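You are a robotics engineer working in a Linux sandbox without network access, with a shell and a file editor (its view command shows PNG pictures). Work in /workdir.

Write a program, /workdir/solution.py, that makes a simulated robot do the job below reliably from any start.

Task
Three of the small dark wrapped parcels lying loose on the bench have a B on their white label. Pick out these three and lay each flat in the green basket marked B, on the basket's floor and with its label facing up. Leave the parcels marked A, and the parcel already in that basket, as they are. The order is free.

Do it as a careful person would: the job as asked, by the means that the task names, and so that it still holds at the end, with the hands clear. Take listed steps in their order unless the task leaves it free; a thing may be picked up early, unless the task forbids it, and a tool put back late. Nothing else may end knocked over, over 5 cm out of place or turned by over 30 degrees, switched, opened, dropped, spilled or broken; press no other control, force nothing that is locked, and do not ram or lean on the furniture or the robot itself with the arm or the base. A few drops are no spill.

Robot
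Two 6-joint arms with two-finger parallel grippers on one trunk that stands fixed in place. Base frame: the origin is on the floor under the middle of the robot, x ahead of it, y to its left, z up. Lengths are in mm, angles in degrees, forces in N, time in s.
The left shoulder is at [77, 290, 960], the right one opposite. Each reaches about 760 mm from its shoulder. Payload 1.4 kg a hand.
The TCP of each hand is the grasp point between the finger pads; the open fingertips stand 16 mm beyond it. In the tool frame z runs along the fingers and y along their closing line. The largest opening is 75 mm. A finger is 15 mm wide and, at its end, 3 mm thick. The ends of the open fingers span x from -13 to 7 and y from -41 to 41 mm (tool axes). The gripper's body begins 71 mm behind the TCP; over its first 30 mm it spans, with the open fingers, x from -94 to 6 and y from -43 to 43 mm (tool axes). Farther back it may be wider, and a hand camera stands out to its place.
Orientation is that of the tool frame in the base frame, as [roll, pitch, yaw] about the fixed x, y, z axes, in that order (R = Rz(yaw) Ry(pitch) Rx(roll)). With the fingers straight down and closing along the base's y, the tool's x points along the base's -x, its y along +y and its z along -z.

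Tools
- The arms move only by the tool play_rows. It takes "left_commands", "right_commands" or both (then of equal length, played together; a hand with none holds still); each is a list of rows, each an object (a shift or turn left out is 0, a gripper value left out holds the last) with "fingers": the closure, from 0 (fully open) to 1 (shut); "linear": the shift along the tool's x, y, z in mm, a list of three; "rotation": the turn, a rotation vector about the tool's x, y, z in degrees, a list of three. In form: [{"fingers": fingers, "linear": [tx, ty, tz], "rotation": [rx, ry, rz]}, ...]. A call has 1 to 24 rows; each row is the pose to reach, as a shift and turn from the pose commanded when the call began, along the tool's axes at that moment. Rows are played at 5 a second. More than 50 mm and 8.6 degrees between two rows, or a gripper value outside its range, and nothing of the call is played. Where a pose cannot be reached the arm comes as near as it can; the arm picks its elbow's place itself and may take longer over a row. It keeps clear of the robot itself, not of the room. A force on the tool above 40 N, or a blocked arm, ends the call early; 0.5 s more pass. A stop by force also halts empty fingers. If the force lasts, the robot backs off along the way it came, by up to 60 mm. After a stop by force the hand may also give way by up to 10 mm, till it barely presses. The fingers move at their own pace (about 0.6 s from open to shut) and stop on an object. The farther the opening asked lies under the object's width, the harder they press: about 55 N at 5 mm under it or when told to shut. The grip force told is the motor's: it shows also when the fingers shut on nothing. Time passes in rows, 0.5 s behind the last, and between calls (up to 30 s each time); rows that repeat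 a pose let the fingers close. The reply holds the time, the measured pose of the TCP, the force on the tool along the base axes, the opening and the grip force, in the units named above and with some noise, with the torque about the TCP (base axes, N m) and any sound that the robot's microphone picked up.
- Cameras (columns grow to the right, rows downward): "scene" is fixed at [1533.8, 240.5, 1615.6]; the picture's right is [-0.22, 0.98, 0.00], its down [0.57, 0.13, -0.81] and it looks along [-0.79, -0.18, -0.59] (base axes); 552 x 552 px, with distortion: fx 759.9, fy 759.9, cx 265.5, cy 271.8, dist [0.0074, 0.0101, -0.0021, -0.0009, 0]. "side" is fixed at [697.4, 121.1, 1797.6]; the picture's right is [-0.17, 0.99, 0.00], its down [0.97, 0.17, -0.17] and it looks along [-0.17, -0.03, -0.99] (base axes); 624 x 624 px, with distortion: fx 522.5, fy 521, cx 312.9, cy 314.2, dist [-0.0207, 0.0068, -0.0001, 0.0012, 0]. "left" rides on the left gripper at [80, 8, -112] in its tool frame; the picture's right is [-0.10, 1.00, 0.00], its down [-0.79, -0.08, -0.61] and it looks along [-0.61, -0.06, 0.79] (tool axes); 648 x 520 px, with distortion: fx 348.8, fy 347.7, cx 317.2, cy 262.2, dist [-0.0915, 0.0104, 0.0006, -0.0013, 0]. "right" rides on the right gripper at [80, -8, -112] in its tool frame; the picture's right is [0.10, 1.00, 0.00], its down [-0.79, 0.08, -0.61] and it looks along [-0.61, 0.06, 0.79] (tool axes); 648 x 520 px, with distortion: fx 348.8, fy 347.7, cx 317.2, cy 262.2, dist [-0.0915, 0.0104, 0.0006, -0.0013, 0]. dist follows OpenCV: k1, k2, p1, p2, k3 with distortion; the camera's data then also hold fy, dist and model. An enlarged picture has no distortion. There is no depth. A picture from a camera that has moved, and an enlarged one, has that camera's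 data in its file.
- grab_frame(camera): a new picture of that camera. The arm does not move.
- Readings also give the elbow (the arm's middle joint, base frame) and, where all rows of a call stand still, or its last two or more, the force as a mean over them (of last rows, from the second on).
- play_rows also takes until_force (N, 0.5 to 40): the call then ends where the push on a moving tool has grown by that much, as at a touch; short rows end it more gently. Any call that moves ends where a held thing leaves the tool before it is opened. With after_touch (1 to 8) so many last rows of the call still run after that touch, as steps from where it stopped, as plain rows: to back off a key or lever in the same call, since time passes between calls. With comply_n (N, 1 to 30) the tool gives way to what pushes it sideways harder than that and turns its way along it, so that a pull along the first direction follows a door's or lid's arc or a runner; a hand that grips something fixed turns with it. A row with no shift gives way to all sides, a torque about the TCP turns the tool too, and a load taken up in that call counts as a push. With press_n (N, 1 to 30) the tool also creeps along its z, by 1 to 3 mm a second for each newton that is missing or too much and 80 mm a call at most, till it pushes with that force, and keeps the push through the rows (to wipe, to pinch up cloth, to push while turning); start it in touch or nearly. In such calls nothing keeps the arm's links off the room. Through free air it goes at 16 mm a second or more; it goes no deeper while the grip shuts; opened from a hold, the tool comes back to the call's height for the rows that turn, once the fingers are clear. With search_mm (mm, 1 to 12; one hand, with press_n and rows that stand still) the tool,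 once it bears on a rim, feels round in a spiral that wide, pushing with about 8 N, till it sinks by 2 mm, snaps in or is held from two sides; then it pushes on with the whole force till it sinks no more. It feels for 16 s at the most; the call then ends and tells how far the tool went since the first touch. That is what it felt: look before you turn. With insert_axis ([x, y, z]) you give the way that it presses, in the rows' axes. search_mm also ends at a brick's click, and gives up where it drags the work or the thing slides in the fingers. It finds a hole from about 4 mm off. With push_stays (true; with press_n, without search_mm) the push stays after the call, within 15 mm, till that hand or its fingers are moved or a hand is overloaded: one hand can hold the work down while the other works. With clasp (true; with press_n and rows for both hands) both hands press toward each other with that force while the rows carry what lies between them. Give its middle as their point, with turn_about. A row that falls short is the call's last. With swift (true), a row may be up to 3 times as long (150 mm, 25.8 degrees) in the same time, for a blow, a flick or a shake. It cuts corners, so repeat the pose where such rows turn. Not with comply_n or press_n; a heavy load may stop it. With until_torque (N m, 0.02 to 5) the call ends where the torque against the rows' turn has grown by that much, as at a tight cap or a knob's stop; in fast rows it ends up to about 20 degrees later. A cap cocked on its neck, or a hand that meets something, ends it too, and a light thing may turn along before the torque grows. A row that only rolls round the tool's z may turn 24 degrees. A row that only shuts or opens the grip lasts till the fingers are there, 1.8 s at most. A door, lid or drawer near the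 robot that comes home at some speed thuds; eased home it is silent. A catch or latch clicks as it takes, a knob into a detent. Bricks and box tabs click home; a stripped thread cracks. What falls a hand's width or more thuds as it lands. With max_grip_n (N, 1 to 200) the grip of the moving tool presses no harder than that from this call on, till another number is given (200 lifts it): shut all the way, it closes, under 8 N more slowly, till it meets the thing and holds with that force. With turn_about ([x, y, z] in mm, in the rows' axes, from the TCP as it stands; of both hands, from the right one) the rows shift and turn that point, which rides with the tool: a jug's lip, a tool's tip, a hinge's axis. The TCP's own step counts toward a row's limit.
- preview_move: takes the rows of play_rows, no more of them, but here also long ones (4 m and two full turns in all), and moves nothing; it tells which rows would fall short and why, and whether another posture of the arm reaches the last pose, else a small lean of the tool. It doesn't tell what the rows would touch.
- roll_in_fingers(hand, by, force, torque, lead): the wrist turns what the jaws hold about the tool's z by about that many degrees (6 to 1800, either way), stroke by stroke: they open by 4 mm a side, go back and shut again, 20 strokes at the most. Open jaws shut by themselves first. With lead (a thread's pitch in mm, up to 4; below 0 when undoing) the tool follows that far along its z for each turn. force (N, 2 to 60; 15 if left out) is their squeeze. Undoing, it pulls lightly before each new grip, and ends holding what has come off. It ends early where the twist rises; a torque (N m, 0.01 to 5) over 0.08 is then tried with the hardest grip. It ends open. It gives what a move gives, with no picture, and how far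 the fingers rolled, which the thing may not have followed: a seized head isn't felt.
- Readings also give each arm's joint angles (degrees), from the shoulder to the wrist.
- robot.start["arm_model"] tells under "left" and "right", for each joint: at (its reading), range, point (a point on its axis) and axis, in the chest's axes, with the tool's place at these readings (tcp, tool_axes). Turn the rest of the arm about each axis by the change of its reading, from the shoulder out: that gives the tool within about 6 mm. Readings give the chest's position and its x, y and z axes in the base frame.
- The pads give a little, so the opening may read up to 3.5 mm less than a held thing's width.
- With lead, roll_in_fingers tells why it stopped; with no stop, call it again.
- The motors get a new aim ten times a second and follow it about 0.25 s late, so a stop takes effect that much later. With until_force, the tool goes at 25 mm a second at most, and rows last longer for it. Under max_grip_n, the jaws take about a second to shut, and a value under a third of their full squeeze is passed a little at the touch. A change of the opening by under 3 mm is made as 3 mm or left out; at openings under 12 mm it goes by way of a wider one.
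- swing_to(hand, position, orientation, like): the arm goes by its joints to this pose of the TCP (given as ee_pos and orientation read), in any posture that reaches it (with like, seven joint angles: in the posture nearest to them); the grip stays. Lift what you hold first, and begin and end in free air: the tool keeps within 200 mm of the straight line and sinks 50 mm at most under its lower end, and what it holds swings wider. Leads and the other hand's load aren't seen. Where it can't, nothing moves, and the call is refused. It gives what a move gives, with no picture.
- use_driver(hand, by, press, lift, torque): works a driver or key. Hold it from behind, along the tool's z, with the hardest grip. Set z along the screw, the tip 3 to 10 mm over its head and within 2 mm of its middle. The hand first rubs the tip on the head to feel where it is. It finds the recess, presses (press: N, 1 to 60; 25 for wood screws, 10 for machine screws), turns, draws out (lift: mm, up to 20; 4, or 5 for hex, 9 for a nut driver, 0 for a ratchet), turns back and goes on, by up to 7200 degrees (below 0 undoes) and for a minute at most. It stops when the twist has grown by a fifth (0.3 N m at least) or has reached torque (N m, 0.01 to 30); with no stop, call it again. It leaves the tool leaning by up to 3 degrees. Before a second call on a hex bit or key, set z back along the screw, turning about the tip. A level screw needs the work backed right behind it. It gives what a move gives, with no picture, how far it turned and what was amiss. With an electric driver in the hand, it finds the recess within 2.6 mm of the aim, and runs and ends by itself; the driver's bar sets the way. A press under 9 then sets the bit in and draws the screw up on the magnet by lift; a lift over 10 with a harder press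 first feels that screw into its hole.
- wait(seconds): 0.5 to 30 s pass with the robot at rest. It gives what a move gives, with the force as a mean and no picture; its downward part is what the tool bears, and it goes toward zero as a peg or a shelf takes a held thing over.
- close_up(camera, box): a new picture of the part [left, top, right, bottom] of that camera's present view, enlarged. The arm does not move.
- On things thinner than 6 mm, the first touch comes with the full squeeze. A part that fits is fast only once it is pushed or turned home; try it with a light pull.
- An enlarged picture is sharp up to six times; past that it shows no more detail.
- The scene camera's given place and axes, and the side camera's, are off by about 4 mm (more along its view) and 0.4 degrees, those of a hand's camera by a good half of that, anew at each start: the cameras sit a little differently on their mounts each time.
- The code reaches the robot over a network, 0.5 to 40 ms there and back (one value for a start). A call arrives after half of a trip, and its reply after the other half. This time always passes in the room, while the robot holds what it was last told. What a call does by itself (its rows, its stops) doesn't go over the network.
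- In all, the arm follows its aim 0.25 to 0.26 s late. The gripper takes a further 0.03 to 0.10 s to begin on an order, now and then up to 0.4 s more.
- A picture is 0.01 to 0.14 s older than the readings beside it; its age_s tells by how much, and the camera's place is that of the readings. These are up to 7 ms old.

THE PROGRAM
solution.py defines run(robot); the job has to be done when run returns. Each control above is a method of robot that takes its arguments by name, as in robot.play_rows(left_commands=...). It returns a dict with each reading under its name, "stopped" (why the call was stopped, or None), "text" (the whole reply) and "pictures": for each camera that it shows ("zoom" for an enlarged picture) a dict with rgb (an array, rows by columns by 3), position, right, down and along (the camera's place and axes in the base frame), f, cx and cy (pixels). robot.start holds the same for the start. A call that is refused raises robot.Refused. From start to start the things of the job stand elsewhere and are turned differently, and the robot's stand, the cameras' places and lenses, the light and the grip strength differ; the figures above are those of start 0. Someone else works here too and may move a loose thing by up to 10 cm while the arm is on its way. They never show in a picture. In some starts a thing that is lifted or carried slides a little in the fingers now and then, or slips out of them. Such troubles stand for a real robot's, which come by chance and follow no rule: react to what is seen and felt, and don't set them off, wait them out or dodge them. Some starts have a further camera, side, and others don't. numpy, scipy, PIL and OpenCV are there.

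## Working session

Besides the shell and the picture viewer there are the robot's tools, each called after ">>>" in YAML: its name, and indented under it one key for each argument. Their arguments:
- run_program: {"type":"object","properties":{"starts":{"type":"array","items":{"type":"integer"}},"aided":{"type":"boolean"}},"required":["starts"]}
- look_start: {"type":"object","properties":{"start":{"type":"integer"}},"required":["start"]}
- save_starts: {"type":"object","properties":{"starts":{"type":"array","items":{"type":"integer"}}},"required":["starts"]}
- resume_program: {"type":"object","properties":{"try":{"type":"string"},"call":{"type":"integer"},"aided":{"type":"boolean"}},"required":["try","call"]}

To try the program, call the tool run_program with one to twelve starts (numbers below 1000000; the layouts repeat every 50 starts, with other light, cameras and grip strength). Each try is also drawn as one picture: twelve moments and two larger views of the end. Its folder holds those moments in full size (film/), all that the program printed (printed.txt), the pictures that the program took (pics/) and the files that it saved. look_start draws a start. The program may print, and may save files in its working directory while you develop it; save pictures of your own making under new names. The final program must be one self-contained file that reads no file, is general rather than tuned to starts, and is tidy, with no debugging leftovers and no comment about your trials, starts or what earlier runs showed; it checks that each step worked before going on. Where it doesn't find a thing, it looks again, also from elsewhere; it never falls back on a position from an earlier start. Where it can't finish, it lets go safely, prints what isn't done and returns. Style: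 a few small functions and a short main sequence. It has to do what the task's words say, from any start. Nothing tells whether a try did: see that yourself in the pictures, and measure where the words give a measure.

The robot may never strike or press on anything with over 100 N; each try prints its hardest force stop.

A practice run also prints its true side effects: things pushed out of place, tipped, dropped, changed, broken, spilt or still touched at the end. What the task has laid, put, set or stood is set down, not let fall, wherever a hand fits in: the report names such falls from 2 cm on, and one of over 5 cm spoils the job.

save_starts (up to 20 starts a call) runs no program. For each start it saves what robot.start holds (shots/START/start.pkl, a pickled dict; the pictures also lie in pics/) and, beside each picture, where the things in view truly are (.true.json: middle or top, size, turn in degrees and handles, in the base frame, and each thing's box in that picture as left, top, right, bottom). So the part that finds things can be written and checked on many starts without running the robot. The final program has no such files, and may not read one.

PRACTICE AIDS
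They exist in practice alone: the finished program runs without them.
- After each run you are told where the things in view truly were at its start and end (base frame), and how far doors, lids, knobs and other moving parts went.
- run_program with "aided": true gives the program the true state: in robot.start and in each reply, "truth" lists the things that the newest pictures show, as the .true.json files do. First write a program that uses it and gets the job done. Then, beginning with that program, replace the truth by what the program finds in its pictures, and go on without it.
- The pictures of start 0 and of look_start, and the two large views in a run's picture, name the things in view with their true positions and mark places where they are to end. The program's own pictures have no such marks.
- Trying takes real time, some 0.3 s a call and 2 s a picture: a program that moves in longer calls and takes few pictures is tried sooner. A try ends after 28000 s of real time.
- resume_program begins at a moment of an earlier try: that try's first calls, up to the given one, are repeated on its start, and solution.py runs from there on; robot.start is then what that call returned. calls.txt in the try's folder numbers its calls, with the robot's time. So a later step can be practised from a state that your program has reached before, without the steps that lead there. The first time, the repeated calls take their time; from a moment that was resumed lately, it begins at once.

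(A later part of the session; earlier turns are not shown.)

```bash
cd /workdir && cat src/a_geometry.py src/b_vision.py
```

```text
"""Lay the three loose parcels marked B flat, label up, into the green basket marked B.

Lengths are in mm and angles in degrees, in the robot's base frame. A pose is a point and a
rotation matrix; the geometry takes whole arrays of poses at once.
"""
from contextlib import suppress
from dataclasses import dataclass, replace
from itertools import combinations, product

import cv2
import numpy as np
from scipy.ndimage import map_coordinates
from scipy.optimize import least_squares
from scipy.spatial.transform import Rotation

WANTED = 3                      # parcels to be put into the basket
BENCH, FLOOR, RIM = 750, 754, 847   # heights of the bench, the basket's floor and its rim
CARRY = 920                     # height of the TCP from which all it holds clears the rim
GRIP_FORCE = 22                 # N, gentle enough for a light carton
OPENING = 75                    # the fingers' widest
RELEASE = 10                    # how much wider than a parcel they open to let it go
TIGHT = 4                       # a grip that costs more is not tried
SLIDE_PRESS = 22                # how far under a parcel's top the fingers aim to draw it, 600 mm out
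ROUNDS = 24                     # steps of the job, failed ones included, before it is given up
CLOSE = 2000                    # pixels that a label fills when it is seen from close by
LEANS = range(-15, 41, 5)       # of the fingers on a parcel
FLIP = (48, -65)                # their leans as they take and let go a parcel to topple it end over end
TIP = 50                        # their roll that lets a parcel fall off its side
# Where the hands look for parcels, from the basket's middle.
SIGHTS = np.array([(x, side * y, 0) for x, y in ((0, 1), (-90, 1), (-100, 270), (80, 270)) for side in (1, -1)])

# Parcel formats: length, width and height, and the label's length and width.
LOOSE_FORMATS = [((78, 44, 23), (52.5, 33.2)), ((86, 57, 33), (52, 34.3)), ((109, 50, 42), (60.8, 31.1))]
RESIDENT_FORMAT = ((131, 71, 48), (66, 35))     # the parcel that lies in the basket already
# Level sections of the basket's outside: height, half length, half width, corner radius.
SECTIONS = np.vstack([np.linspace((750.5, 143.3, 105.1, 18), (830, 157.9, 119.5, 18), 12),
                      [(830.5, 170.5, 134.5, 32.5), (838.7, 169.1, 133.1, 31.1),
                       (843.5, 165.1, 129.1, 27.1), (845, 170, 46, 3), (850, 165, 46, 3)]])

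SHOULDER = {'left': np.array([60., 300, 960]), 'right': np.array([60., -300, 960])}
UPPER_ARM, FOREARM, WRIST, SHOULDER_OFFSET = 264, 252.3, 74, 20
TCP_FROM_WRIST = np.array([44.3, 0, 166.3])
JOINT_RANGE = np.array([(-110, -25, 14, -86, -80, -114), (110, 115, 145, 86, 80, 114)])
PAD = np.array([-6., 0, 5])     # middle of the grip in the tool frame
UP = np.array([0., 0, 1])


class Setback(Exception):
    """A step did not work; the hand is safe and the bench has to be looked at again."""


# ---------------------------------------------------------------- geometry

def unit(vectors):
    return vectors / (np.linalg.norm(vectors, axis=-1, keepdims=True) + 1e-12)


def inverse(R):
    return np.swapaxes(R, -1, -2)


def apply(R, vectors):
    return (R @ np.asarray(vectors, float)[..., None])[..., 0]


def spin(axis, angle):
    """Rotation about the x, y or z axis (0, 1, 2)."""
    i, j = (axis + 1) % 3, (axis + 2) % 3
    R = np.zeros(np.shape(angle) + (3, 3))
    R[..., axis, axis] = 1
    R[..., i, i] = R[..., j, j] = np.cos(np.radians(angle))
    R[..., j, i] = np.sin(np.radians(angle))
    R[..., i, j] = -R[..., j, i]
    return R


def turn(vector):
    return Rotation.from_rotvec(vector, degrees=True).as_matrix()


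def turn_vector(R):
    return Rotation.from_matrix(R).as_rotvec(degrees=True)


def bearing(vectors):
    return np.degrees(np.arctan2(vectors[..., 1], vectors[..., 0]))


def tool(yaw, lean=0, roll=0):
    """Fingers down, then leant forward along yaw and rolled to the left of it."""
    return spin(2, yaw) @ spin(0, roll) @ spin(1, 180 - lean)


def between(start, end, fraction):
    """The pose at that fraction of the straight way from one pose to another."""
    return (start[0] + fraction * (end[0] - start[0]),
            turn(fraction * turn_vector(end[1] @ inverse(start[1]))) @ start[1])


def chain(corners, step):
    """Points about a step apart along a line through the corners."""
    corners = np.array(corners, float)
    return np.vstack([np.linspace(a, b, int(np.linalg.norm(b - a) / step) + 1, endpoint=False)
                      for a, b in zip(corners, corners[1:])] + [corners[-1:]])


def corner_gap(a, b):
    """Signed distance from the region a < 0 and b < 0."""
    return np.sqrt(np.maximum(a, 0) ** 2 + np.maximum(b, 0) ** 2) + np.minimum(np.maximum(a, b), 0)


def rounded_gap(points, half_length, half_width, radius):
    """Signed distance, seen from above, from a rectangle with round corners."""
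    return corner_gap(np.abs(points[..., 0]) - half_length + radius,
                      np.abs(points[..., 1]) - half_width + radius) - radius


@dataclass(eq=False)
class Basket:
    p: np.ndarray               # its middle, at height 0
    R: np.ndarray

    def gap(self, points):
        """Signed distance of points from its walls."""
        local = (points - self.p) @ self.R
        inside = np.minimum(local[..., 2] - FLOOR, 85) / 6 - rounded_gap(local, 140, 103.5, 16)
        outside = rounded_gap(local, 171, 134.5, 32)
        return corner_gap(np.maximum(inside, outside), local[..., 2] - RIM)

    def holds(self, points, margin=0):
        return rounded_gap((points - self.p) @ self.R, 155, 119, 25) < margin


@dataclass(eq=False)
class Parcel:
    p: np.ndarray               # middle of its top, with the label
    R: np.ndarray               # x along it, z out of the label
    size: tuple
    label: tuple = None
    state: str = 'loose'        # then 'released' and 'settled'; or 'tumbled', 'resident' or 'other'
    pixels: float = 0           # size of its label in the best picture so far

    def gap(self, points):
        local = (points - self.p[..., None, :]) @ self.R
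        return corner_gap(rounded_gap(local, self.size[0] / 2, self.size[1] / 2, 6), local[..., 2])

    def outline(self):
        """The corners of its top, and points round and along its bottom."""
        length, width, height = self.size
        top = np.array([(1, 1, 0), (-1, 1, 0), (-1, -1, 0), (1, -1, 0), (1, 1, 0)])
        top = top * (length / 2 - 1, width / 2 - 1, 0)
        bottom = np.vstack([chain(top, 30)[1:], np.outer((-0.25, 0, 0.25), (length, 0, 0))])
        points = np.vstack([top[:4], bottom - height * UP])
        return self.p[..., None, :] + points @ inverse(self.R)

    def tilt(self):
        return np.degrees(np.arccos(min(self.R[2, 2], 1)))

    def carried(self, p, R):
        """This parcel, given in the tool frame, when the tool is at the pose."""
        return replace(self, p=p + apply(R, self.p), R=R @ self.R)


def pose_of(side, joints):
    """The tool's pose for six joint angles; the elbow is straight at 0."""
    swing, shoulder, elbow, wrist, roll, twist = np.moveaxis(joints, -1, 0)
    arm = SHOULDER_OFFSET * np.array([1., 0, 0])
    pitch = 0
    for joint, length in ((shoulder, UPPER_ARM), (elbow, FOREARM), (wrist, WRIST)):
        pitch = pitch + joint
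        arm = arm + length * spin(1, pitch)[..., 2]
    R = spin(2, swing) @ spin(1, pitch) @ spin(0, roll) @ spin(2, twist)
    return SHOULDER[side] + apply(spin(2, swing), arm) + R @ TCP_FROM_WRIST, R


def joints_of(side, p, R):
    """The joint angles for a pose; the elbow's comes out below 0 where it is out of reach."""
    wrist = p - R @ TCP_FROM_WRIST - SHOULDER[side]
    M = spin(2, -bearing(wrist)) @ R
    pitch = np.arctan2(M[..., 0, 2], M[..., 2, 2]) % (2 * np.pi)
    out = np.hypot(wrist[..., 0], wrist[..., 1]) - SHOULDER_OFFSET - WRIST * np.sin(pitch)
    up = wrist[..., 2] - WRIST * np.cos(pitch)
    cosine = (out ** 2 + up ** 2 - UPPER_ARM ** 2 - FOREARM ** 2) / (2 * UPPER_ARM * FOREARM)
    elbow = np.arccos(np.clip(cosine, -1, 1)) - np.maximum(cosine - 1, 0)
    shoulder = np.arctan2(out, up) - np.arctan2(FOREARM * np.sin(elbow),
                                                UPPER_ARM + FOREARM * np.cos(elbow))
    return np.degrees(np.stack([np.radians(bearing(wrist)), shoulder, elbow, pitch - shoulder - elbow,
                                -np.arcsin(M[..., 1, 2]), np.arctan2(M[..., 1, 0], M[..., 1, 1])], -1))


def hand_points(opening):
    """Points on the fingers, body and camera in the tool frame, and the radius round each."""
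    finger = np.vstack([chain([(-12, 3, 16), (-62, 23, -42), (-93, 27, -54), (5, 27, -54), (5, 3, 16)], 17),
                        [(5, 27, -66), (5, 0, 16), (-12, 0, 16), (5, 0, -4), (-26, 0, -4)]])
    body = chain([(-94, 14, -72), (-94, 43, -72), (6, 43, -72), (6, 14, -72)], 30)
    half = np.vstack([finger, body]) + np.multiply.outer(
        np.asarray(opening) / 2, [(0, 1, 0)] * len(finger) + [(0, 0, 0)] * len(body))
    camera = np.linspace((6, 0, -119), (86, 0, -119), 6) + 0 * half[..., :1, :]
    points = np.concatenate([half, half * (1, -1, 1), camera], -2)
    return points, np.r_[np.zeros(2 * half.shape[-2]), 9, 9, 9, 9, 11, 17]


# ---------------------------------------------------------------- pictures

class View:
    """A picture without its distortion, and the pose of its camera."""

    def __init__(self, picture):
        self.K = np.array([(picture['f'], 0, picture['cx']),
                           (0, picture.get('fy', picture['f']), picture['cy']), (0, 0, 1)])
        self.p = np.array(picture['position'], float)
        self.R = np.column_stack([picture['right'], picture['down'], picture['along']])
        rgb = picture['rgb']
        if 'dist' in picture:
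            rgb = cv2.undistort(rgb, self.K, np.array(picture['dist'], float))
        self.grey = cv2.cvtColor(rgb, cv2.COLOR_RGB2GRAY).astype(np.float32)
        red, green, blue = cv2.split(cv2.GaussianBlur(rgb, (0, 0), 0.8).astype(np.float32))
        self.green = (green - np.maximum(red, blue)) / (green + 12)

    def project(self, points):
        seen = (points - self.p) @ self.R @ self.K.T
        return seen[..., :2] / np.maximum(seen[..., 2:], 1)

    def rays(self, pixels):
        """Directions of pixels in the camera's axes."""
        return np.insert(np.asarray(pixels, float), 2, 1, -1) @ np.linalg.inv(self.K).T

    def cast(self, pixels, point, normal=UP):
        """Where the pixels lie on a plane that faces the camera."""
        rays = self.rays(pixels) @ self.R.T
        return self.p + rays * (((point - self.p) @ normal) / np.minimum(rays @ normal, -1e-3))[..., None]

    def hull(self, points):
        """The polygon that covers these points in the picture."""
        return cv2.convexHull(np.int32(self.project(points).round()))


def sample(image, pixels):
    return map_coordinates(image, [pixels[..., 1], pixels[..., 0]], order=1, mode='nearest')


def green_blobs(view):
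    mask = cv2.morphologyEx(np.uint8(view.green > 0.13), cv2.MORPH_OPEN, np.ones((3, 3), np.uint8))
    contours, _ = cv2.findContours(mask, cv2.RETR_EXTERNAL, cv2.CHAIN_APPROX_NONE)
    return [contour[:, 0].astype(float) for contour in contours if cv2.contourArea(contour) > 400]


def green_edge(view, blobs):
    """Pixels where the blobs stand out against the bench, and the outward direction at each."""
    pixels = np.vstack([blob[::4] for blob in blobs])
    along = np.vstack([(np.roll(blob, -3, 0) - np.roll(blob, 3, 0))[::4] for blob in blobs])
    outward = unit(along[:, ::-1] * (-1, 1))
    hull = cv2.convexHull(np.float32(pixels))
    depth = np.array([cv2.pointPolygonTest(hull, pixel, True) for pixel in pixels])
    lit = np.median(view.grey[view.green > 0.13])
    clear = ((pixels > 5).all(1) & (pixels + 6 < view.grey.shape[::-1]).all(1) & (depth < 15)
             & (sample(view.grey, pixels + 4 * outward) > 0.9 * lit)
             & (sample(view.green, pixels + 9 * outward) < 0.1))
    return pixels[clear], outward[clear]


def fit_outline(view, edge, placed, mean, cov):
    """Refine an estimate so that the basket's outline falls on the green edge.

    placed(x) gives the camera's pose and the basket for the unknowns x. Returns their new mean
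    and covariance, and how many edge pixels agree with them.
    """
    def gaps(x, pixels):
        p, R, basket = placed(x)
        rays = view.rays(pixels) @ R.T
        reach = (SECTIONS[:, 0] - p[2]) / np.minimum(rays[:, 2:], -0.02)
        points = (p - basket.p + rays[:, None] * reach[..., None]) @ basket.R
        return rounded_gap(points, *SECTIONS[:, 1:].T).min(1)

    def residuals(x):
        miss = gaps(x, pixels) / mm_per_pixel / tolerance
        return np.r_[0.3 * np.sign(miss) * np.sqrt(np.log1p(miss ** 2)), whiten @ (x - mean)]

    pixels, outward = edge
    whiten, x = np.linalg.inv(np.linalg.cholesky(cov)), mean
    for tolerance in (25, 10, 4, 1.5):
        least = np.linalg.norm(placed(x)[0] - placed(x)[2].p - RIM * UP) / view.K[0, 0] / 2
        mm_per_pixel = np.maximum(np.abs(gaps(x, pixels + outward) - gaps(x, pixels)), least)
        fit = least_squares(residuals, x, max_nfev=25)
        x = fit.x
    agree = np.sum(np.abs(gaps(x, pixels) / mm_per_pixel) < 2)
    return x, np.linalg.inv(fit.jac.T @ fit.jac), agree


def find_basket(view, known, error):
    """The green basket nearest to the robot in a fixed camera's view, and that camera's error.

    The first picture of a camera is made to agree with a known basket; later ones keep the
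    camera's error and show whether the basket has moved. Returns None on failure.
    """
    def placed(x):
        return view.p + x[3:6], turn(x[6:]) @ view.R, Basket(np.r_[x[:2], 0], spin(2, x[2]))

    def middle(blob):
        return view.cast((blob.min(0) + blob.max(0)) / 2, (BENCH + RIM) / 2 * UP)

    doubts = (40, 0.1, 0.005) if error is not None else (0.1 if known else 40, 7, 0.3)
    cov, error = np.diag(np.repeat(doubts, 3) ** 2), np.zeros(6) if error is None else error
    for blob in sorted(green_blobs(view), key=lambda blob: np.linalg.norm(middle(blob))):
        edge = green_edge(view, [blob])
        guesses = ([(*known.p[:2], bearing(known.R[:, 0]))] if known
                   else [(*middle(blob)[:2], yaw) for yaw in (0, 60, -60)])
        if len(edge[0]) > 60 and (not known or np.linalg.norm((middle(blob) - known.p)[:2]) < 180):
            x, _, agree = max((fit_outline(view, edge, placed, np.r_[guess, error], cov)
                               for guess in guesses), key=lambda fit: fit[2])
            if agree > 0.5 * len(edge[0]):
                return placed(x)[2], x[3:]
    return None


def sharpen(grey, quad):
    """Move the sides of a bright quadrangle onto its edges; also tells how clear those are."""
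    middle = quad.mean(0)
    white = np.percentile(sample(grey, middle + np.linspace(0.2, 0.8, 6)[:, None, None] * (quad - middle)), 65)
    lines, clear = [], []
    for a, b in zip(quad, np.roll(quad, -1, 0)):
        outward = unit((b - a)[::-1] * (1, -1))
        outward *= np.sign(outward @ (a - middle))
        across = np.linspace(-1, 1, 25) * (2.5 + 0.03 * np.linalg.norm(b - a))
        side = np.linspace(a, b, 26)[2:-2]
        profiles = sample(grey, side[:, None] + across[:, None] * outward)
        paper = profiles[:, :6].max(1)
        step = (profiles[:, -8:].min(1) < 0.62 * paper) & (paper > 0.6 * white)
        if step.sum() < 5:
            return quad, 0
        drop = -np.diff(profiles)
        drop = np.maximum(drop - 0.5 * np.abs(drop.max(1, keepdims=True)), 1e-9)
        edge = side + (drop @ (across[1:] + across[:-1]) / 2 / drop.sum(1))[:, None] * outward
        dx, dy, x, y = cv2.fitLine(np.float32(edge[step]), cv2.DIST_HUBER, 0.4, 0.01, 0.01).ravel()
        lines.append(np.array([dy, -dx, dx * y - dy * x], float))
        clear.append(np.mean(step & (np.abs(edge @ lines[-1][:2] + lines[-1][2]) < across[-1] / 4)))
    corners = np.cross(np.roll(lines, 1, 0), lines)
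    return corners[:, :2] / (corners[:, 2:] + 1e-12), (min(clear) + np.mean(clear)) / 2


def find_labels(view):
    """The corners of all bright quadrangles that stand on something darker."""
    smooth, found = cv2.GaussianBlur(view.grey, (0, 0), 0.6), []
    for level in np.geomspace(55, 215, 14):
        for contour in cv2.findContours(np.uint8(smooth > level), cv2.RETR_LIST, cv2.CHAIN_APPROX_SIMPLE)[0]:
            hull = cv2.convexHull(contour)
            area = cv2.contourArea(hull)
            if len(hull) < 4 or not 200 < area < 0.2 * smooth.size or cv2.contourArea(contour) < 0.65 * area:
                continue
            quad = np.float32(cv2.approxPolyN(hull, 4).reshape(-1, 2))
            if len(quad) == 4 and area > 0.88 * cv2.contourArea(quad):
                quad, clear = sharpen(view.grey, quad.astype(float))
                quad, clear = sharpen(view.grey, quad) if clear > 0.3 else (quad, 0)
                if clear > 0.55:
                    found.append((clear, quad))
    labels = []
    for _, quad in sorted(found, key=lambda entry: -entry[0]):
        if all(cv2.pointPolygonTest(np.float32(other), quad.mean(0), False) < 0 for other in labels):
            labels.append(quad)
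    return labels


def lay_out(view, quad, point, normal=UP):
    """A label's corners, counterclockwise from the start of a long side, in pixels and on a plane."""
    corners = view.cast(quad, point, normal)
    sides = np.roll(corners, -1, 0) - corners
    order = np.arange(4) if np.cross(sides[0], sides[1]) @ normal > 0 else np.array([1, 0, 3, 2])
    if np.linalg.norm(sides[0] - sides[2]) < np.linalg.norm(sides[1] - sides[3]):
        order = np.roll(order, 1)
    return quad[order], corners[order]


def letter_templates(strokes, widths):
    """A letter's pen strokes, drawn in many sizes, widths and turns."""
    templates = []
    for size, width, quarter, slant in product((15, 18, 21, 24), widths, range(4), (-8, 0, 8)):
        shape = spin(2, 90 * quarter + slant)[:2, :2] * (size * width, size) * 4
        lines = [np.int32((np.array(stroke) / 10 - 0.5) @ shape.T + 72) for stroke in strokes]
        drawn = cv2.polylines(np.zeros((144, 144), np.float32), lines, False, 1, 3)
        templates.append(cv2.GaussianBlur(drawn, (0, 0), 4)[2::4, 2::4].copy())
    return templates


LETTERS = {'A': letter_templates([[(0, 10), (5, 0), (10, 10)], [(1, 6), (9, 6)]], (0.6, 0.75, 0.9)),
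           'B': letter_templates([[(1, 0), (1, 10)], [(0, 0), (6, 0), (8.5, 1.5), (7.5, 3.5), (3.5, 4.7),
                                                      (8.5, 5.8), (10, 7.8), (7, 9.7), (0, 10)]], (0.45, 0.57, 0.7))}


def read_letter(view, quad):
    """'A' or 'B' for a label's corners as lay_out orders them, or None."""
    warp = cv2.getPerspectiveTransform(np.float32(quad), np.float32([(-4, 68), (106, 68), (106, -4), (-4, -4)]))
    patch = cv2.warpPerspective(view.grey, warp, (102, 64))
    paper = cv2.morphologyEx(patch, cv2.MORPH_CLOSE, np.ones((11, 11), np.uint8))
    ink = cv2.resize(1 - patch / (paper + 1), None, fx=0.5, fy=0.5, interpolation=cv2.INTER_AREA)
    ink = cv2.GaussianBlur(np.pad(np.maximum(ink - np.median(ink), 0), 8), (0, 0), 0.8)
    match = {letter: max(cv2.matchTemplate(ink, template, cv2.TM_CCOEFF_NORMED).max() for template in templates)
             for letter, templates in LETTERS.items()}
    best = max(match, key=match.get)
    return best if match[best] > max(0.72, min(match.values()) + 0.05) else None


def fit_label(view, quad, size, label, point, normal=UP, height_doubt=4, tilt_doubt=6):
    """The parcel whose label has these corners and lies about in the given plane, and the misfit."""
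    def parcel(x):
        return Parcel(corners.mean(0) + R @ x[:3], R @ turn(x[3:]), size, label)

    def residuals(x):
        found = parcel(x)
        miss = view.project(found.p + model @ found.R.T) - quad
        return np.r_[miss.ravel() / 0.6, x[2] / height_doubt, x[3:5] / tilt_doubt]

    quad, corners = lay_out(view, quad, point, normal)
    along = unit(corners[1] + corners[2] - corners[0] - corners[3])
    R = np.column_stack([along, np.cross(normal, along), normal])
    model = np.array([(-1, -1, 0), (1, -1, 0), (1, 1, 0), (-1, 1, 0)]) * (*label, 0) / 2
    fit = least_squares(residuals, np.zeros(6), max_nfev=30)
    return parcel(fit.x), np.sqrt(2 * fit.cost)


def rings(parcel, size, margins):
    """Points along rectangles on a parcel's top, each by a margin wider all round than the size."""
    square = chain([(-1, -1, 0), (1, -1, 0), (1, 1, 0), (-1, 1, 0), (-1, -1, 0)], 0.22)[:-1]
    points = np.array([square * (size[0] / 2 + margin, size[1] / 2 + margin, 0) for margin in margins])
    return parcel.p[:, None, None] + points @ inverse(parcel.R)[:, None]


def locate(view, expected, leeway):
    """A known parcel as its label's edges show it, or None.

    The leeway is how far it may be from the expected pose, along and about its own axes.
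    """
    def parcel(x):
        return replace(expected, p=expected.p + x[..., :3] @ expected.R.T, R=expected.R @ turn(x[..., 3:]))

    def contrast(x):
        bright = sample(brightness, view.project(rings(parcel(x), expected.label, (-0.7, -2, -4, 0.7, 2, 4))))
        return np.tanh((bright[:, :3] - bright[:, 3:]) / 0.6).mean((1, 2))

    brightness, leeway = np.log(cv2.GaussianBlur(view.grey, (0, 0), 0.7) + 5), np.array(leeway, float)
    x = minimise(lambda x: 0.03 * np.sum((x / leeway) ** 2, 1) - contrast(x), -leeway, leeway, (5, 5))
    grazing = unit(view.p - expected.p) @ expected.R[:, 2] < 0.33
    return None if grazing or contrast(x[None])[0] < 0.45 else parcel(x)


def find_body(view, lost, things):
    """The parcel as it lies near where it was lost with no label on top, by its dark outline; or None."""
    def parcel(x, height):
        middle = lost.p * (1, 1, 0) + x * (1, 1, 0) + (BENCH + height) * UP
        return replace(lost, p=middle, R=spin(2, x[..., 2]), state='tumbled')

    def match(x, size):
        top, around = np.split(rings(parcel(x, size[2] - 3), size, (-4, -8, -12, 0, 4, 9)), 2, 1)
        down = (size[2] - 8) * UP * (np.sum((around - top) * (view.p - around), -1, keepdims=True) > 0)
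        top, side, around = (sample(dark, view.project(points)) for points in (top, top - down, around - down))
        sides = ((top + side) / 2 - around).mean(1).reshape(len(x), 4, -1).mean(2)
        middle = parcel(x, 0).p
        amid_others = np.any([thing.gap(middle) < 70 for thing in things if thing.state == 'other'], 0)
        return (sides.mean(1) + sides.min(1)) / 2 - (amid_others | (unit(view.p - middle)[:, 2] < 0.6))

    dark = np.float32((view.grey < 0.5 * np.percentile(view.grey, 80)) & (view.green < 0.13))
    for thing in things:
        if (thing.p - view.p) @ view.R[:, 2] > 100:
            cv2.fillConvexPoly(dark, view.hull(thing.outline()), 0)
    dark, reach = cv2.GaussianBlur(dark, (0, 0), 1.5), np.array([130, 130, 90])
    fits = [(minimise(lambda x: -match(x, size), -reach, reach, (20, 20, 45)), size)
            for size in (lost.size, np.take(lost.size, (0, 2, 1)))]
    x, size = max(fits, key=lambda fit: match(fit[0][None], fit[1]))
    return parcel(x, lost.size[2]) if match(x[None], size) > 0.6 else None


def wrapper(view, quad):
    """1 where the picture is as dark as a wrapper beside this label, 0 where green, else -1."""
    white = np.median(sample(view.grey, np.linspace(quad, quad.mean(0), 5)[1:3]))
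    return np.where(view.green > 0.13, 0, np.where(view.grey < 0.36 * white, 1, -1))


def identify(view, quad, formats, support):
    """The parcel with this label, in the format that best fits the label and the dark shape round it.

    Returns None if the label does not face up.
    """
    def score(parcel, misfit):
        mask = np.zeros(dark.shape, np.uint8)
        body = replace(parcel, size=np.subtract(parcel.size, (3, 3, 2))).outline()
        cv2.fillConvexPoly(mask, view.hull(body), 1)
        cv2.fillConvexPoly(mask, np.int32(quad.round()), 0)
        mm_per_pixel = (parcel.p - view.p) @ view.R[:, 2] / view.K[0, 0]
        return dark[mask > 0].sum() * mm_per_pixel ** 2 - 120 * misfit

    dark = wrapper(view, quad)
    fits = [fit_label(view, quad, size, label, (support + size[2] - 1) * UP) for size, label in formats]
    parcel, misfit = max(fits, key=lambda fit: score(*fit))
    return parcel if misfit < 12 and parcel.tilt() < 45 else None


def labels_on_wrappers(view):
    """Each label of a likely size that has something dark round it, and its corners in the room."""
    for quad in find_labels(view):
        quad, corners = lay_out(view, quad, (BENCH + 35) * UP)
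        sides = np.linalg.norm(corners - np.roll(corners, 1, 0), axis=1)
        if sides.min() > 20 and sides.max() < 95:
            wider = corners + 4 * unit(corners - corners.mean(0))
            ring = view.project(chain([*wider, wider[0]], 5))
            if np.mean(sample(wrapper(view, quad).astype(float), ring) > 0) > 0.45:
                yield quad, corners
```

```bash
cd /workdir && cat src/c_plan.py
```

```text
# ---------------------------------------------------------------- planning

def risk(margin):
    """What it costs to leave only that margin, in mm or degrees."""
    return 10 * np.exp(-np.maximum(margin, 0) / 3) - 4 * np.minimum(margin, 0)


def within_reach(arm, p, R, most=28):
    """The pose, tilted away from the shoulder just as far as the arm needs to reach it."""
    radial = spin(2, bearing(p - SHOULDER[arm.side]))
    tilts = np.arange(0, most + 1, 4).reshape((-1,) + (1,) * (p.ndim - 1))
    options = radial @ spin(1, -tilts) @ inverse(radial) @ R
    best = np.argmax(np.minimum(arm.slack(p, options), 12) - tilts / 20, 0)
    return p, np.take_along_axis(options, np.asarray(best)[None, ..., None, None], 0)[0]


def above(arm, p, R):
    """The pose at carrying height from which the fingers come down edgewise to this one."""
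    way = UP - R[..., 2:, 1] * R[..., :, 1]
    return within_reach(arm, p + way * (CARRY - p[..., 2:]) / way[..., 2:], R)


def over(arm, pose, height):
    """The pose at that height on the way down to a pose."""
    top = above(arm, *pose)
    return between(pose, top, min(height / (top[0][2] - pose[0][2]), 1))


def swept(arm, pose, opening, load=None):
    """Points of the hand and its load on the way down to the poses, lowest first, their radii,
    and the least room that the joints have on that way."""
    points, radii = hand_points(opening)
    if load is not None:
        points = np.concatenate([np.broadcast_to(points, load.shape[:-2] + points.shape), load], -2)
        radii = np.r_[radii, np.zeros(load.shape[-2])]
    top = above(arm, *pose)
    way = [between(pose, top, fraction) for fraction in (0, 0.12, 0.26, 0.44, 0.65)]
    return (np.stack([p[:, None] + points @ inverse(R) for p, R in way]), radii,
            np.minimum(arm.slack(*pose), arm.slack(*top)))


def descent_cost(sweep, basket, things):
    """The risk of touching anything, or of running out of reach, on such a way."""
    points, radii, slack = sweep
    gaps = [basket.gap(points)] + [thing.gap(points[:3]) for thing in things]
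    return risk(np.min([(gap - radii).min((0, 2)) for gap in gaps], 0)) + risk(slack)


def improve(cost, x, low, high, rounds, share=1):
    """Random local search from each of the guesses x; returns them and their costs, best first.

    Each try changes that share of the unknowns.
    """
    rng = np.random.default_rng(0)
    costs = cost(x)
    for _ in range(rounds):
        spread = 0.15 * 0.04 ** rng.random((len(x), 1)) * (high - low) * (rng.random(x.shape) < share)
        trial = np.clip(x + spread * rng.normal(size=x.shape), low, high)
        trial_costs = cost(trial)
        x, costs = np.where((trial_costs < costs)[:, None], trial, x), np.minimum(costs, trial_costs)
    return x[np.argsort(costs)], np.sort(costs)


def good_guesses(cost, low, high, cell):
    """Good points of a box, drawn from different cells of its first axes, and their costs."""
    x = np.random.default_rng(0).uniform(low, high, (5000, len(low)))
    x = x[np.argsort(cost(x))]
    firsts = np.unique(x[:, :len(cell)] // cell, axis=0, return_index=True)[1]
    x = x[np.sort(firsts)[:160]]
    stray = np.r_[np.divide(cell, 2), (high - low)[len(cell):]]
    return improve(cost, x, np.maximum(low, x - stray), np.minimum(high, x + stray), 25)


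def minimise(cost, low, high, cell):
    return improve(cost, good_guesses(cost, low, high, cell)[0][:40], low, high, 100, 0.6)[0][0]


@dataclass
class Grasp:
    cost: float
    pose: tuple
    opening: float
    lean: float
    pads: np.ndarray            # where the pads take hold, from the middle of the parcel's top


def plan_grasps(arm, parcel, basket, things, leans=LEANS, short=0):
    """For each lean, the best grip across the parcel's width, about so far short of its middle."""
    length, width, height = parcel.size
    lean, flip, roll, skew, offset, room = np.array(list(product(
        leans, (0, 180), range(-15, 16, 5), (-8, 0, 8), (-10, 0, 10), (6, 9, 13))), float).T
    opening = np.minimum(width + 2 * room, OPENING)
    too_low = np.maximum(3 - 0.3 * height + (opening / 2 + 3) * np.abs(np.sin(np.radians(roll))), 0)
    pads = np.c_[offset - short, 0 * offset, 13 - 0.7 * height + too_low]
    frame = parcel.R @ spin(2, flip)
    R = frame @ tool(skew, lean, roll)
    p = parcel.p + apply(frame, pads) - R @ PAD
    cost = (((lean - 10) / 45) ** 2 + np.maximum(lean - 25, 0) / 10 + (roll / 16) ** 2 + (skew / 14) ** 2
            + (offset / 18) ** 2 + (too_low / 4) ** 2 + (OPENING - opening) / 80)
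    near = arm.slack(p, R) > 0
    cost[~near] = 99
    if near.any():
        cost[near] += descent_cost(swept(arm, (p[near], R[near]), opening[near]), basket, [parcel, *things])
    best = [np.argmin(np.where(lean == each, cost, np.inf)) for each in leans]
    return [Grasp(cost[i], (p[i], R[i]), opening[i], lean[i], pads[i]) for i in best]


def in_hand(parcel, lean, pads):
    """The parcel in the tool frame, once the fingers have shut on it."""
    R = inverse(tool(0, lean))
    return replace(parcel, p=PAD - apply(R, pads), R=R)


def set_down(held, basket, slot):
    """For a slot (x, y in the basket; the tool's yaw, lean and roll): the tool's pose as the held
    parcel touches the floor, the parcel once it lies flat, and how far it sinks when let go."""
    R = tool(slot[..., 2], slot[..., 3], slot[..., 4])
    parcel = held.carried(np.zeros(3), R)
    bottom = parcel.p - held.size[2] * parcel.R[..., 2]
    sink = bottom[..., 2] - parcel.outline()[..., 2].min(-1)
    spot = basket.p + slot[..., :2] @ basket.R[:, :2].T + FLOOR * UP
    flat = replace(held, p=spot + held.size[2] * UP, R=spin(2, bearing(parcel.R[..., 0])), state='released')
    return (spot + sink[..., None] * UP - bottom, R), flat, sink


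def plan_layout(jobs, basket, things):
    """The grasp and slot for the first of the jobs (arm, parcel, grasps), such that the parcels of
    the others fit into the basket after it."""
    def evaluate(job, x, earlier=()):
        arm, parcel, grasps = job
        pick = np.minimum(x[:, 5] * len(grasps), len(grasps) - 1).astype(int)
        grasp_cost, lean, pads = (np.array([getattr(g, name) for g in grasps])[pick] for name in ('cost', 'lean', 'pads'))
        held = in_hand(parcel, lean, pads)
        pose, flat, sink = set_down(held, basket, x)
        sweep = swept(arm, pose, parcel.size[1] + RELEASE, held.outline())
        cost = grasp_cost + (sink / 9) ** 2 + descent_cost(sweep, basket, [*things, *earlier])
        return cost, flat, sweep[0][0], pick

    def joint_cost(x):
        total, earlier = 0, []
        for job, slot in zip(jobs, np.split(x, len(jobs), 1)):
            cost, flat, _, _ = evaluate(job, slot, earlier)
            total, earlier = total + cost, earlier + [flat]
        return total

    low, high = np.array([(-115, -80, -130, -15, -20, 0), (115, 80, 130, 50, 20, 1)])
    options = [good_guesses(lambda x: evaluate(job, x)[0], low, high, (25, 25, 45))[0] for job in jobs]
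    costs, flats, points, _ = zip(*map(evaluate, jobs, options))
    index = np.ix_(*(range(len(option)) for option in options))
    total = sum(cost[i] for cost, i in zip(costs, index))
    for a, b in combinations(range(len(jobs)), 2):
        total = total + risk(flats[a].gap(points[b][:, None]).min(-1) + 4)[index[b], index[a]]
    best = np.unravel_index(np.argsort(total, None)[:600:6], total.shape)
    x = np.hstack([option[i] for option, i in zip(options, best)])
    for count in (100, 30):
        x, total = improve(joint_cost, x[:count], np.tile(low, len(jobs)), np.tile(high, len(jobs)), 80, 0.25)
    return jobs[0][2][evaluate(jobs[0], x[:1])[3][0]], x[0, :5], total[0]


def plan_lift(arm, start, held, basket, things):
    """Where to raise a load to: away from the bench's front edge, as far as there is room."""
    hand, radii = hand_points(arm.width())
    points, radii = np.vstack([hand, held.outline()]), np.r_[radii, 0 * held.outline()[:, 0]]
    p, R = above(arm, *start)
    for inward, aside in product(np.arange(basket.p[0] - 80 - p[0], 0, -20), (0, 25, 50, 75)):
        goal = p + (inward, aside * arm.outward, 0), R
        way, axes = between(start, goal, np.linspace(0.2, 1, 7)[:, None])
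        passed = way[:, None] + points @ inverse(axes)
        if min(arm.slack(*goal), *((thing.gap(passed) - radii).min() for thing in [basket, *things])) > 10:
            return goal
    return p, R


def plan_spot(arm, held, attitude, basket, things):
    """A slot on the free bench beside the basket, for a tool with the given lean and roll."""
    def slots(x):
        return np.c_[x, np.tile(attitude, (len(x), 1))]

    def cost(x):
        pose, flat, _ = set_down(held, basket, slots(x))
        room = np.min([thing.gap(flat.outline()).min(1) for thing in [basket, *things]], 0)
        return (descent_cost(swept(arm, pose, OPENING, held.outline()), basket, things) + risk(room / 5)
                + (x[:, 0] / 100) ** 2)

    low, high = np.sort(np.array([(-120, 220, -30), (0, 310, 130)]) * (1, arm.outward, arm.outward), 0)
    return slots(minimise(cost, low, high, (30, 30, 45))[None])[0]


def plan_slide(arm, parcel, basket, things):
    """The poses between which shut fingers on its top draw a parcel to where it can be gripped."""
    def poses(x):
        shift, R = np.c_[x[:, :2], 0 * x[:, 0]], tool(*x[:, 2:].T)
        return shift, parcel.p - 0.3 * parcel.size[2] * unit(shift) - R @ (5, 0, 16), R

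    def cost(x):
        shift, p, R = poses(x)
        total = np.linalg.norm(shift, axis=1) / 100 + (x[:, 3] / 50) ** 2 + (x[:, 4] / 40) ** 2
        for fraction in (0, 0.5, 1):
            total += descent_cost(swept(arm, (p + fraction * shift, R), 0), basket, things)
        for fraction in (0.35, 0.7, 1):
            moved = parcel.outline() + fraction * shift[:, None]
            gap = np.min([thing.gap(moved).min(1) for thing in [basket, *things]], 0)
            total += risk(gap / 2) / 2
        goal = parcel.p + shift
        too_far = np.linalg.norm((goal - SHOULDER[arm.side])[:, :2], axis=1) - 500
        too_near = basket.p[0] - 120 - goal[:, 0]       # the bench is only known to reach so far
        return (total + np.maximum(50 - gap, 0) / 5 + np.maximum(too_far, 0) / 30
                + np.maximum(too_near, 0) / 5 * (shift[:, 0] < 0))

    low, high = np.array([(-160, -160, -130, 5, -35), (160, 160, 130, 55, 35)])
    shift, p, R = poses(minimise(cost, low, high, (40, 40, 45))[None])
    return (p[0], R[0]), (p[0] + shift[0], R[0])
```

```bash
cd /workdir && cat src/d_main.py
```

```text
# ---------------------------------------------------------------- the arms

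class Arm:
    """One arm, steered by where its hand truly is.

    The joints read several degrees off. Their errors, and a shift of the whole arm, are estimated
    from the basket's outline in every picture of the hand's camera.
    """
    DOUBT = np.array([1.5, 3, 3, 4, 3, 3, 8, 8, 4])
    DRIFT = np.array([0.3] * 6 + [1.5] * 3)

    def __init__(self, robot, side):
        self.robot, self.side, self.reply = robot, side, robot.start
        self.error, self.cov = np.zeros(9), np.diag(self.DOUBT ** 2)
        self.calibrated, self.aim = False, self.reading()
        self.outward = np.sign(SHOULDER[side][1])
        self.origin = None      # the pose at which it took what it carries

    def reading(self):
        return (np.array(self.reply[f'{self.side}_ee_pos']),
                Rotation.from_euler('xyz', self.reply[f'{self.side}_orientation'], degrees=True).as_matrix())

    def width(self):
        return self.reply[f'{self.side}_gripper_width']

    def holding(self):
        return self.width() > 15 and self.reply[f'{self.side}_finger_force'] > 4

    def pose(self, error=None):
        error = self.error if error is None else error
        p, R = pose_of(self.side, joints_of(self.side, *self.reading()) + error[:6])
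        return p + error[6:], R

    def joints(self, p, R):
        """What the joints read at a true pose."""
        return joints_of(self.side, p - self.error[6:], R) - self.error[:6]

    def slack(self, p, R):
        """How far the joints, true and read, are from their limits at the poses."""
        read = self.joints(p, R)
        both = np.stack([read, read + self.error[:6]])
        return np.minimum(both - JOINT_RANGE[0], JOINT_RANGE[1] - both).min((0, -1))

    def play(self, rows, **options):
        self.reply = self.robot.play_rows(**{f'{self.side}_commands': rows}, **options)
        if self.reply['stopped']:
            self.aim = self.reading()
            lost = self.origin and not self.holding()
            raise Setback('the parcel slipped out' if lost else f'the {self.side} hand was stopped')

    def follow(self, way, step):
        """Move along way(0..1), a curve of read poses that starts at the last aim."""
        p, R = way(np.linspace(0, 1, 50))
        turns = np.linalg.norm(turn_vector(R[1:] @ inverse(R[:-1])), axis=1)
        count = int(49 * max(np.linalg.norm(np.diff(p, axis=0), axis=1).max() / step, turns.max() / 7)) + 1
        p, R = way(np.arange(1, count + 1) / count)
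        for first in range(0, count, 24):
            (p0, R0), poses = self.aim, list(zip(p, R))[first:first + 24]
            self.aim = poses[-1]
            self.play([{'linear': ((point - p0) @ R0).tolist(), 'rotation': turn_vector(R0.T @ axes).tolist()}
                       for point, axes in poses])

    def move(self, pose, step=7):
        """Aim straight at a true pose. The joints are soft, so the hand rests on what it meets."""
        start, goal = self.aim, pose_of(self.side, self.joints(*pose))
        self.follow(lambda fraction: between(start, goal, fraction[:, None]), step)

    def settle(self, pose):
        """Move to a pose in free air, and make up for what the joints lag behind."""
        self.move(pose, 15)
        for _ in range(2):
            if 2 < np.linalg.norm(self.reading()[0] - self.aim[0]) < 20:
                self.aim = self.reading()
                self.move(pose)

    def rise(self):
        p, R = self.pose()
        if p[2] < CARRY - 20:
            self.move(over(self, (p, R), 40))
            self.move(above(self, p, R), 20)

    def travel(self, pose):
        """Go to a pose at or above carrying height, turning each joint the short way."""
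        def way(fraction):
            p, R = pose_of(self.side, start + fraction[:, None] * (goal - start))
            return np.c_[p[:, :2], np.maximum(p[:, 2], np.interp(fraction, (0, 1), heights))], R

        self.rise()
        self.aim = self.reading()
        start, goal = joints_of(self.side, *self.aim), self.joints(*pose)
        heights = self.aim[0][2], pose_of(self.side, goal)[0][2]
        self.follow(way, 35)

    def park(self):
        pose = SHOULDER[self.side] + (190, 180 * self.outward, 40), tool(30 * self.outward, 10)
        if np.linalg.norm(self.pose()[0] - pose[0]) > 50:
            self.travel(pose)

    def fingers(self, opening):
        self.play([{'fingers': 1 - min(opening / OPENING, 1)}] * 3, max_grip_n=GRIP_FORCE)

    def height_over(self, pose):
        return self.pose()[0][2] - pose[0][2]

    def look(self, basket):
        """A picture from the hand, with the arm's errors brought up to date by it."""
        def placed(error):
            p, R = self.pose(error)
            return p + R @ mount, R @ axes, basket

        view = View(self.robot.grab_frame(camera=self.side)['pictures'][self.side])
        p, R = self.reading()
        mount, axes = (view.p - p) @ R, R.T @ view.R
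        view.p, view.R, _ = placed(self.error)
        blobs = [blob for blob in green_blobs(view)
                 if np.mean(basket.holds(view.cast(blob, (RIM - 30) * UP), 90)) > 0.3]
        edge = green_edge(view, blobs) if blobs else ([], [])
        if len(edge[0]) > 40:
            error, cov, agree = fit_outline(view, edge, placed, self.error, self.cov + np.diag(self.DRIFT ** 2))
            if agree > max(35, 0.35 * len(edge[0])):
                self.error, self.cov, self.calibrated = error, cov, True
        view.p, view.R, _ = placed(self.error)
        return view


# ---------------------------------------------------------------- the bench

class Bench:
    """What is known of the basket and the parcels."""

    def __init__(self, robot):
        self.robot = robot
        self.arms = [Arm(robot, side) for side in SHOULDER]
        self.camera_errors = {name: None for name in ('scene', 'side') if name in robot.start['pictures']}
        self.basket, self.parcels = None, []
        self.handled = None     # the parcel that was last in a hand, where it left it

    def of(self, *states):
        return [parcel for parcel in self.parcels if parcel.state in states]

    def near(self, parcel):
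        return [other for other in self.parcels if other is not parcel and np.linalg.norm(other.p - parcel.p) < 300]

    def arm_for(self, point):
        return min(self.arms, key=lambda arm: np.linalg.norm(SHOULDER[arm.side] - (point - self.basket.p * (0, 1, 0))))

    def swap(self, old, *new):
        self.parcels = [other for other in self.parcels if other is not old] + list(new)

    def note(self, view):
        """Enter the parcels of a view; returns those marked B that are to be moved, or have been."""
        seen = []
        for quad, corners in labels_on_wrappers(view):
            middle, letter = corners.mean(0), read_letter(view, quad)
            old = next((parcel for parcel in self.parcels
                        if np.linalg.norm(view.cast(quad, parcel.p).mean(0) - parcel.p) < 30), None)
            inside = self.basket.holds(middle)
            if letter != 'B':
                if not inside and (letter == 'A' or not (old or self.handled)):
                    R = spin(2, bearing(corners[1] - corners[0]))
                    self.swap(old, Parcel(middle + 12 * UP, R, (100, 70, 47), state='other'))
            elif inside and not (old or self.handled):
                size, label = RESIDENT_FORMAT
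                found = fit_label(view, quad, size, label, (FLOOR + size[2] - 1) * UP, UP, 1, 0.01)[0]
                self.parcels.append(replace(found, state='resident'))
            elif not old or old.state != 'resident':
                seen += self.note_wanted(view, quad, old, inside)
        return seen

    def note_wanted(self, view, quad, old, inside):
        """Enter the parcel with this label in the place of the old entry; returns it in a list."""
        laid = old and old.state in ('released', 'settled')
        pixels = cv2.contourArea(np.float32(quad)) * (view.p[2] < 1300)
        sure = laid or (old and old.label and old.pixels >= pixels)
        found = identify(view, quad, [(old.size, old.label)] if sure else LOOSE_FORMATS,
                         FLOOR if inside else BENCH)
        if not found:
            return []
        found.pixels = old.pixels if sure else pixels
        if found.tilt() < 9:
            found.R = spin(2, bearing(found.R[:, 0]))
            found.state = 'settled' if laid else 'loose'
        self.parcels = [other for other in self.parcels if other.state in ('resident', 'other')
                        or found.gap(other.p[None] - 20 * UP) > 0]
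        self.swap(old, found)
        return [found]

    def watch_basket(self, camera):
        """Find the basket with a fixed camera; returns the view, or None where it is not seen."""
        view = View(self.robot.grab_frame(camera=camera)['pictures'][camera])
        found = find_basket(view, self.basket, self.camera_errors[camera])
        if not found:
            return None
        old, (basket, self.camera_errors[camera]) = self.basket, found
        if not old or np.linalg.norm(basket.p - old.p) + 2 * np.linalg.norm(turn_vector(basket.R @ old.R.T)) > 7:
            self.basket = basket
            for parcel in self.of('resident', 'released', 'settled'):
                self.swap(parcel, parcel.carried(-old.p @ old.R, old.R.T).carried(basket.p, basket.R))
        return view

    def scan(self, camera):
        """Read the labels in the basket and on either side of it with a fixed camera."""
        view = self.watch_basket(camera)
        for sideways in (0, -300, 300):
            if view and not self.all_seen():
                middle = self.basket.p + (-20, sideways, BENCH + 30)
                half = 215 * view.K[0, 0] / ((middle - view.p) @ view.R[:, 2])
                box = np.clip(view.project(middle) + [[-half], [half]], 0, view.grey.shape[::-1]).ravel()
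                if min(box[2:] - box[:2]) > 40:
                    zoom = View(self.robot.close_up(camera=camera, box=[int(edge) for edge in box])['pictures']['zoom'])
                    error = self.camera_errors[camera]
                    zoom.p, zoom.R = zoom.p + error[:3], turn(error[3:]) @ zoom.R
                    self.note(zoom)

    def peer(self, arm, point, back, height=CARRY + 40):
        """A view of a point from a hand that stands so far back from it."""
        for other in self.arms:
            if other is not arm:
                other.park()
        radial = unit((point - SHOULDER[arm.side]) * (1, 1, 0))
        p = (point - back * radial) * (1, 1, 0) + height * UP
        arm.travel(within_reach(arm, p, tool(bearing(radial)), most=52))
        if arm.width() < 45:
            arm.fingers(OPENING)
        return arm.look(self.basket)

    def ready_arm(self, point):
        """The arm that serves a point, with its errors measured."""
        arm = self.arm_for(point)
        for back in (210, 160, 260):
            if not arm.calibrated:
                self.peer(arm, self.basket.p, back)
        if not arm.calibrated:
            raise Setback(f'the {arm.side} hand does not see the basket')
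        return arm

    def inspect(self, parcel):
        """The parcel as a hand sees it from close by; it is forgotten if it is no longer there."""
        arm = self.ready_arm(parcel.p)
        for back in (90, 140):
            for seen in self.note(self.peer(arm, parcel.p, back, CARRY)):
                if np.linalg.norm(seen.p - parcel.p) < 35:
                    return seen
        self.parcels = [other for other in self.parcels if np.linalg.norm(other.p - parcel.p) > 20]
        raise Setback('a parcel is not where it was')

    def all_seen(self):
        return len(self.of('loose', 'settled')) >= WANTED and self.of('resident') and not self.of('released')

    def survey(self):
        """Look for all parcels marked B: with the fixed cameras, then if need be with the hands."""
        for camera in self.camera_errors:
            if not self.all_seen():
                for arm in self.arms:
                    arm.park()
                self.scan(camera)
        if not self.basket:
            raise Setback('the basket is not to be seen')
        for point in self.basket.p + SIGHTS:
            if not self.all_seen():
                self.note(self.peer(self.ready_arm(point), point, 120))
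        self.parcels = self.of('resident', 'settled', 'loose', 'other')
        for parcel in self.of('loose'):
            if parcel.pixels < CLOSE and parcel in self.parcels:
                self.inspect(parcel).pixels += CLOSE

    def find_tumbled(self):
        """The parcel that was last in a hand, if it is missing and lies with no label on top."""
        if self.all_seen() or not self.handled:
            return None
        sights = [point for point in self.basket.p + SIGHTS if np.linalg.norm((point - self.handled.p)[:2]) < 280]
        for point in [*self.handled.p + np.outer((0, -70, 70), (1, 0, 0)), *sights]:
            arm = self.ready_arm(point)
            found = find_body(self.peer(arm, point, 70), replace(self.handled, p=point), self.parcels)
            if found := found and find_body(self.peer(arm, found.p, 30, CARRY), found, self.parcels):
                return found
        return None


# ---------------------------------------------------------------- the job

def job_for(bench, parcel):
    """The arm for a parcel, the parcel, and the grips that are worth trying."""
    arm = bench.arm_for(parcel.p)
    grasps = plan_grasps(arm, parcel, bench.basket, bench.near(parcel))
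    least = min(grasp.cost for grasp in grasps)
    return arm, parcel, [grasp for grasp in grasps if grasp.cost < least + 3 and least < TIGHT]


def slide(bench, arm, parcel):
    """Draw a parcel that cannot be gripped where it lies to a better place."""
    start, end = plan_slide(arm, parcel, bench.basket, bench.near(parcel))
    arm.fingers(0)
    arm.travel(above(arm, *start))
    arm.settle(over(arm, start, 25))
    press = SLIDE_PRESS * np.sum((start[0] - SHOULDER[arm.side])[:2] ** 2) / 600 ** 2 * UP
    arm.move((start[0] - press, start[1]))
    if abs(arm.height_over(start)) > 10:
        raise Setback('the fingers did not come to rest on the parcel')
    arm.move((end[0] - press, end[1]))
    arm.move((end[0] + 25 * UP, end[1]))
    parcel.p = parcel.p + end[0] - start[0]


def pick(bench, arm, parcel, grasp):
    """Grip the parcel and lift it; returns it as it lies in the hand."""
    arm.fingers(grasp.opening)
    arm.travel(above(arm, *grasp.pose))
    arm.settle(over(arm, grasp.pose, 0.7 * parcel.size[2] + 28))
    view = arm.look(bench.basket)
    seen = parcel if parcel.state == 'tumbled' else locate(view, parcel, (16, 16, 8, 3, 3, 10))
    if not seen:
        raise Setback('the parcel is not under the hand')
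    twist = spin(2, (bearing(seen.R[:, 0]) - bearing(parcel.R[:, 0]) + 90) % 180 - 90)
    pose = seen.p + twist @ (grasp.pose[0] - parcel.p), twist @ grasp.pose[1]
    arm.settle(over(arm, pose, 0.7 * parcel.size[2] + 15))
    arm.move(over(arm, pose, -2))
    if arm.height_over(pose) > 8:
        raise Setback('the fingers did not get down beside the parcel')
    arm.fingers(0)
    if not parcel.size[2] - 8 < arm.width() < parcel.size[1] + 8:
        arm.fingers(grasp.opening)
        raise Setback('the fingers did not shut on the parcel')
    bench.swap(parcel)
    bench.handled, arm.origin = parcel, pose
    held, clear = between_pads(seen, *arm.pose()), over(arm, arm.pose(), 40)
    top = plan_lift(arm, clear, held, bench.basket, bench.near(parcel))
    arm.move(clear)
    arm.move(top, 20)
    return held


def between_pads(parcel, p, R):
    """The parcel in the tool frame, as the shut fingers of a hand at that pose centre and align it."""
    return replace(parcel, p=(parcel.p - p) @ R * (1, 0, 1), R=spin(1, bearing((parcel.R[:, 2] @ R)[[2, 0]])))


def check_hold(bench, arm, held):
    """The held parcel as the hand's camera shows it now; it may have slid between the fingers."""
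    view = arm.look(bench.basket)
    p, R = arm.pose()
    found = locate(view, held.carried(p, R), (20, 6, 15, 8, 20, 6))
    return between_pads(found, p, R) if found else held


def let_go(bench, arm):
    """Open the fingers. What lies in the basket may have been disturbed, and is to be seen anew."""
    arm.fingers(arm.width() + RELEASE)
    bench.handled, arm.origin = replace(bench.handled, p=arm.pose()[0]), None
    for parcel in bench.of('settled'):
        parcel.state = 'released'


def place(bench, arm, held, slot):
    """Lower the held parcel till it touches down at the slot, and let go; returns it as it then lies."""
    def still_held():
        if not arm.holding():
            raise Setback('the parcel slipped out')

    for _ in range(3):
        arm.travel(above(arm, *set_down(held, bench.basket, slot)[0]))
        still_held()
        held = check_hold(bench, arm, held)
        pose, flat, _ = set_down(held, bench.basket, slot)
        for height in (110, 55):
            arm.settle(over(arm, pose, height))
        arm.move(over(arm, pose, -10))
        still_held()
        if arm.height_over(pose) < 10:
            let_go(bench, arm)
            return flat
    raise Setback('the parcel does not get all the way down')


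def put_back(bench):
    """After a setback, set down what a hand still holds where it was taken from."""
    for arm in bench.arms:
        if arm.origin and arm.holding():
            arm.travel(above(arm, *arm.origin))
            arm.move(over(arm, arm.origin, -10))
        if arm.origin:
            let_go(bench, arm)


def turn_over(bench, parcel):
    """Let a parcel that lies on its label or its side topple onto another face, at a free spot.

    One that cannot be gripped for that where it lies is only taken there.
    """
    arm, things = bench.arm_for(parcel.p), bench.near(parcel)
    grasp, = plan_grasps(arm, parcel, bench.basket, things, FLIP[:1], parcel.size[0] / 2 - 17)
    if grasp.cost > 2 * TIGHT:
        grasp = min(plan_grasps(arm, parcel, bench.basket, things), key=lambda grasp: grasp.cost)
    if grasp.cost > 2 * TIGHT:
        return slide(bench, arm, parcel)
    held = pick(bench, arm, parcel, grasp)
    on_side = arm.width() < np.mean(parcel.size[1:])
    attitude = (grasp.lean, -TIP * arm.outward) if on_side else (FLIP[1] if grasp.lean == FLIP[0] else grasp.lean, 0)
    slot = plan_spot(arm, held, attitude, bench.basket, bench.parcels)
    if bench.basket.holds(parcel.p, 80):
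        p, R = above(arm, *set_down(held, bench.basket, slot)[0])
        arm.travel((p + 60 * UP, R))
    place(bench, arm, held, slot)


def handle_next(bench):
    """Take one loose parcel a step on: into the basket or, first, to where it can be gripped."""
    jobs = [job_for(bench, parcel) for parcel in bench.of('loose')]
    jobs.sort(key=lambda job: (not bench.basket.holds(job[1].p), not job[2], -job[1].size[0]))
    arm, parcel, grasps = job_for(bench, bench.inspect(jobs[0][1]))
    if grasps:
        later = [(a, p, g or [Grasp(0, None, OPENING, 20, (13 - 0.7 * p.size[2]) * UP)]) for a, p, g in jobs[1:WANTED]]
        grasp, slot, _ = plan_layout([(arm, parcel, grasps), *later], bench.basket, bench.of('resident', 'settled'))
        held = pick(bench, arm, parcel, grasp)
        bench.parcels.append(place(bench, arm, held, slot))
    elif bench.basket.holds(parcel.p) and parcel.tilt() < 9:
        parcel.state = 'settled'
    else:
        slide(bench, arm, parcel)


def step(bench):
    """Look round and do what is next; returns whether there was anything to do."""
    put_back(bench)
    bench.survey()
    if tumbled := bench.find_tumbled():
        turn_over(bench, tumbled)
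    elif bench.of('loose'):
        handle_next(bench)
    else:
        return False
    return True


def run(robot):
    bench = Bench(robot)
    for _ in range(ROUNDS):
        try:
            if not step(bench):
                break
        except (Setback, robot.Refused) as setback:
            print(f'Trying again: {setback}.')
    with suppress(Setback, robot.Refused):
        put_back(bench)
        for arm in bench.arms:
            arm.park()
    missing = WANTED - len(bench.of('settled'))
    if missing > 0:
        print(f'Not done: {missing} of the parcels marked B not seen flat and label up in the basket.')
    else:
        print('All parcels marked B lie flat and label up in the basket.')
```

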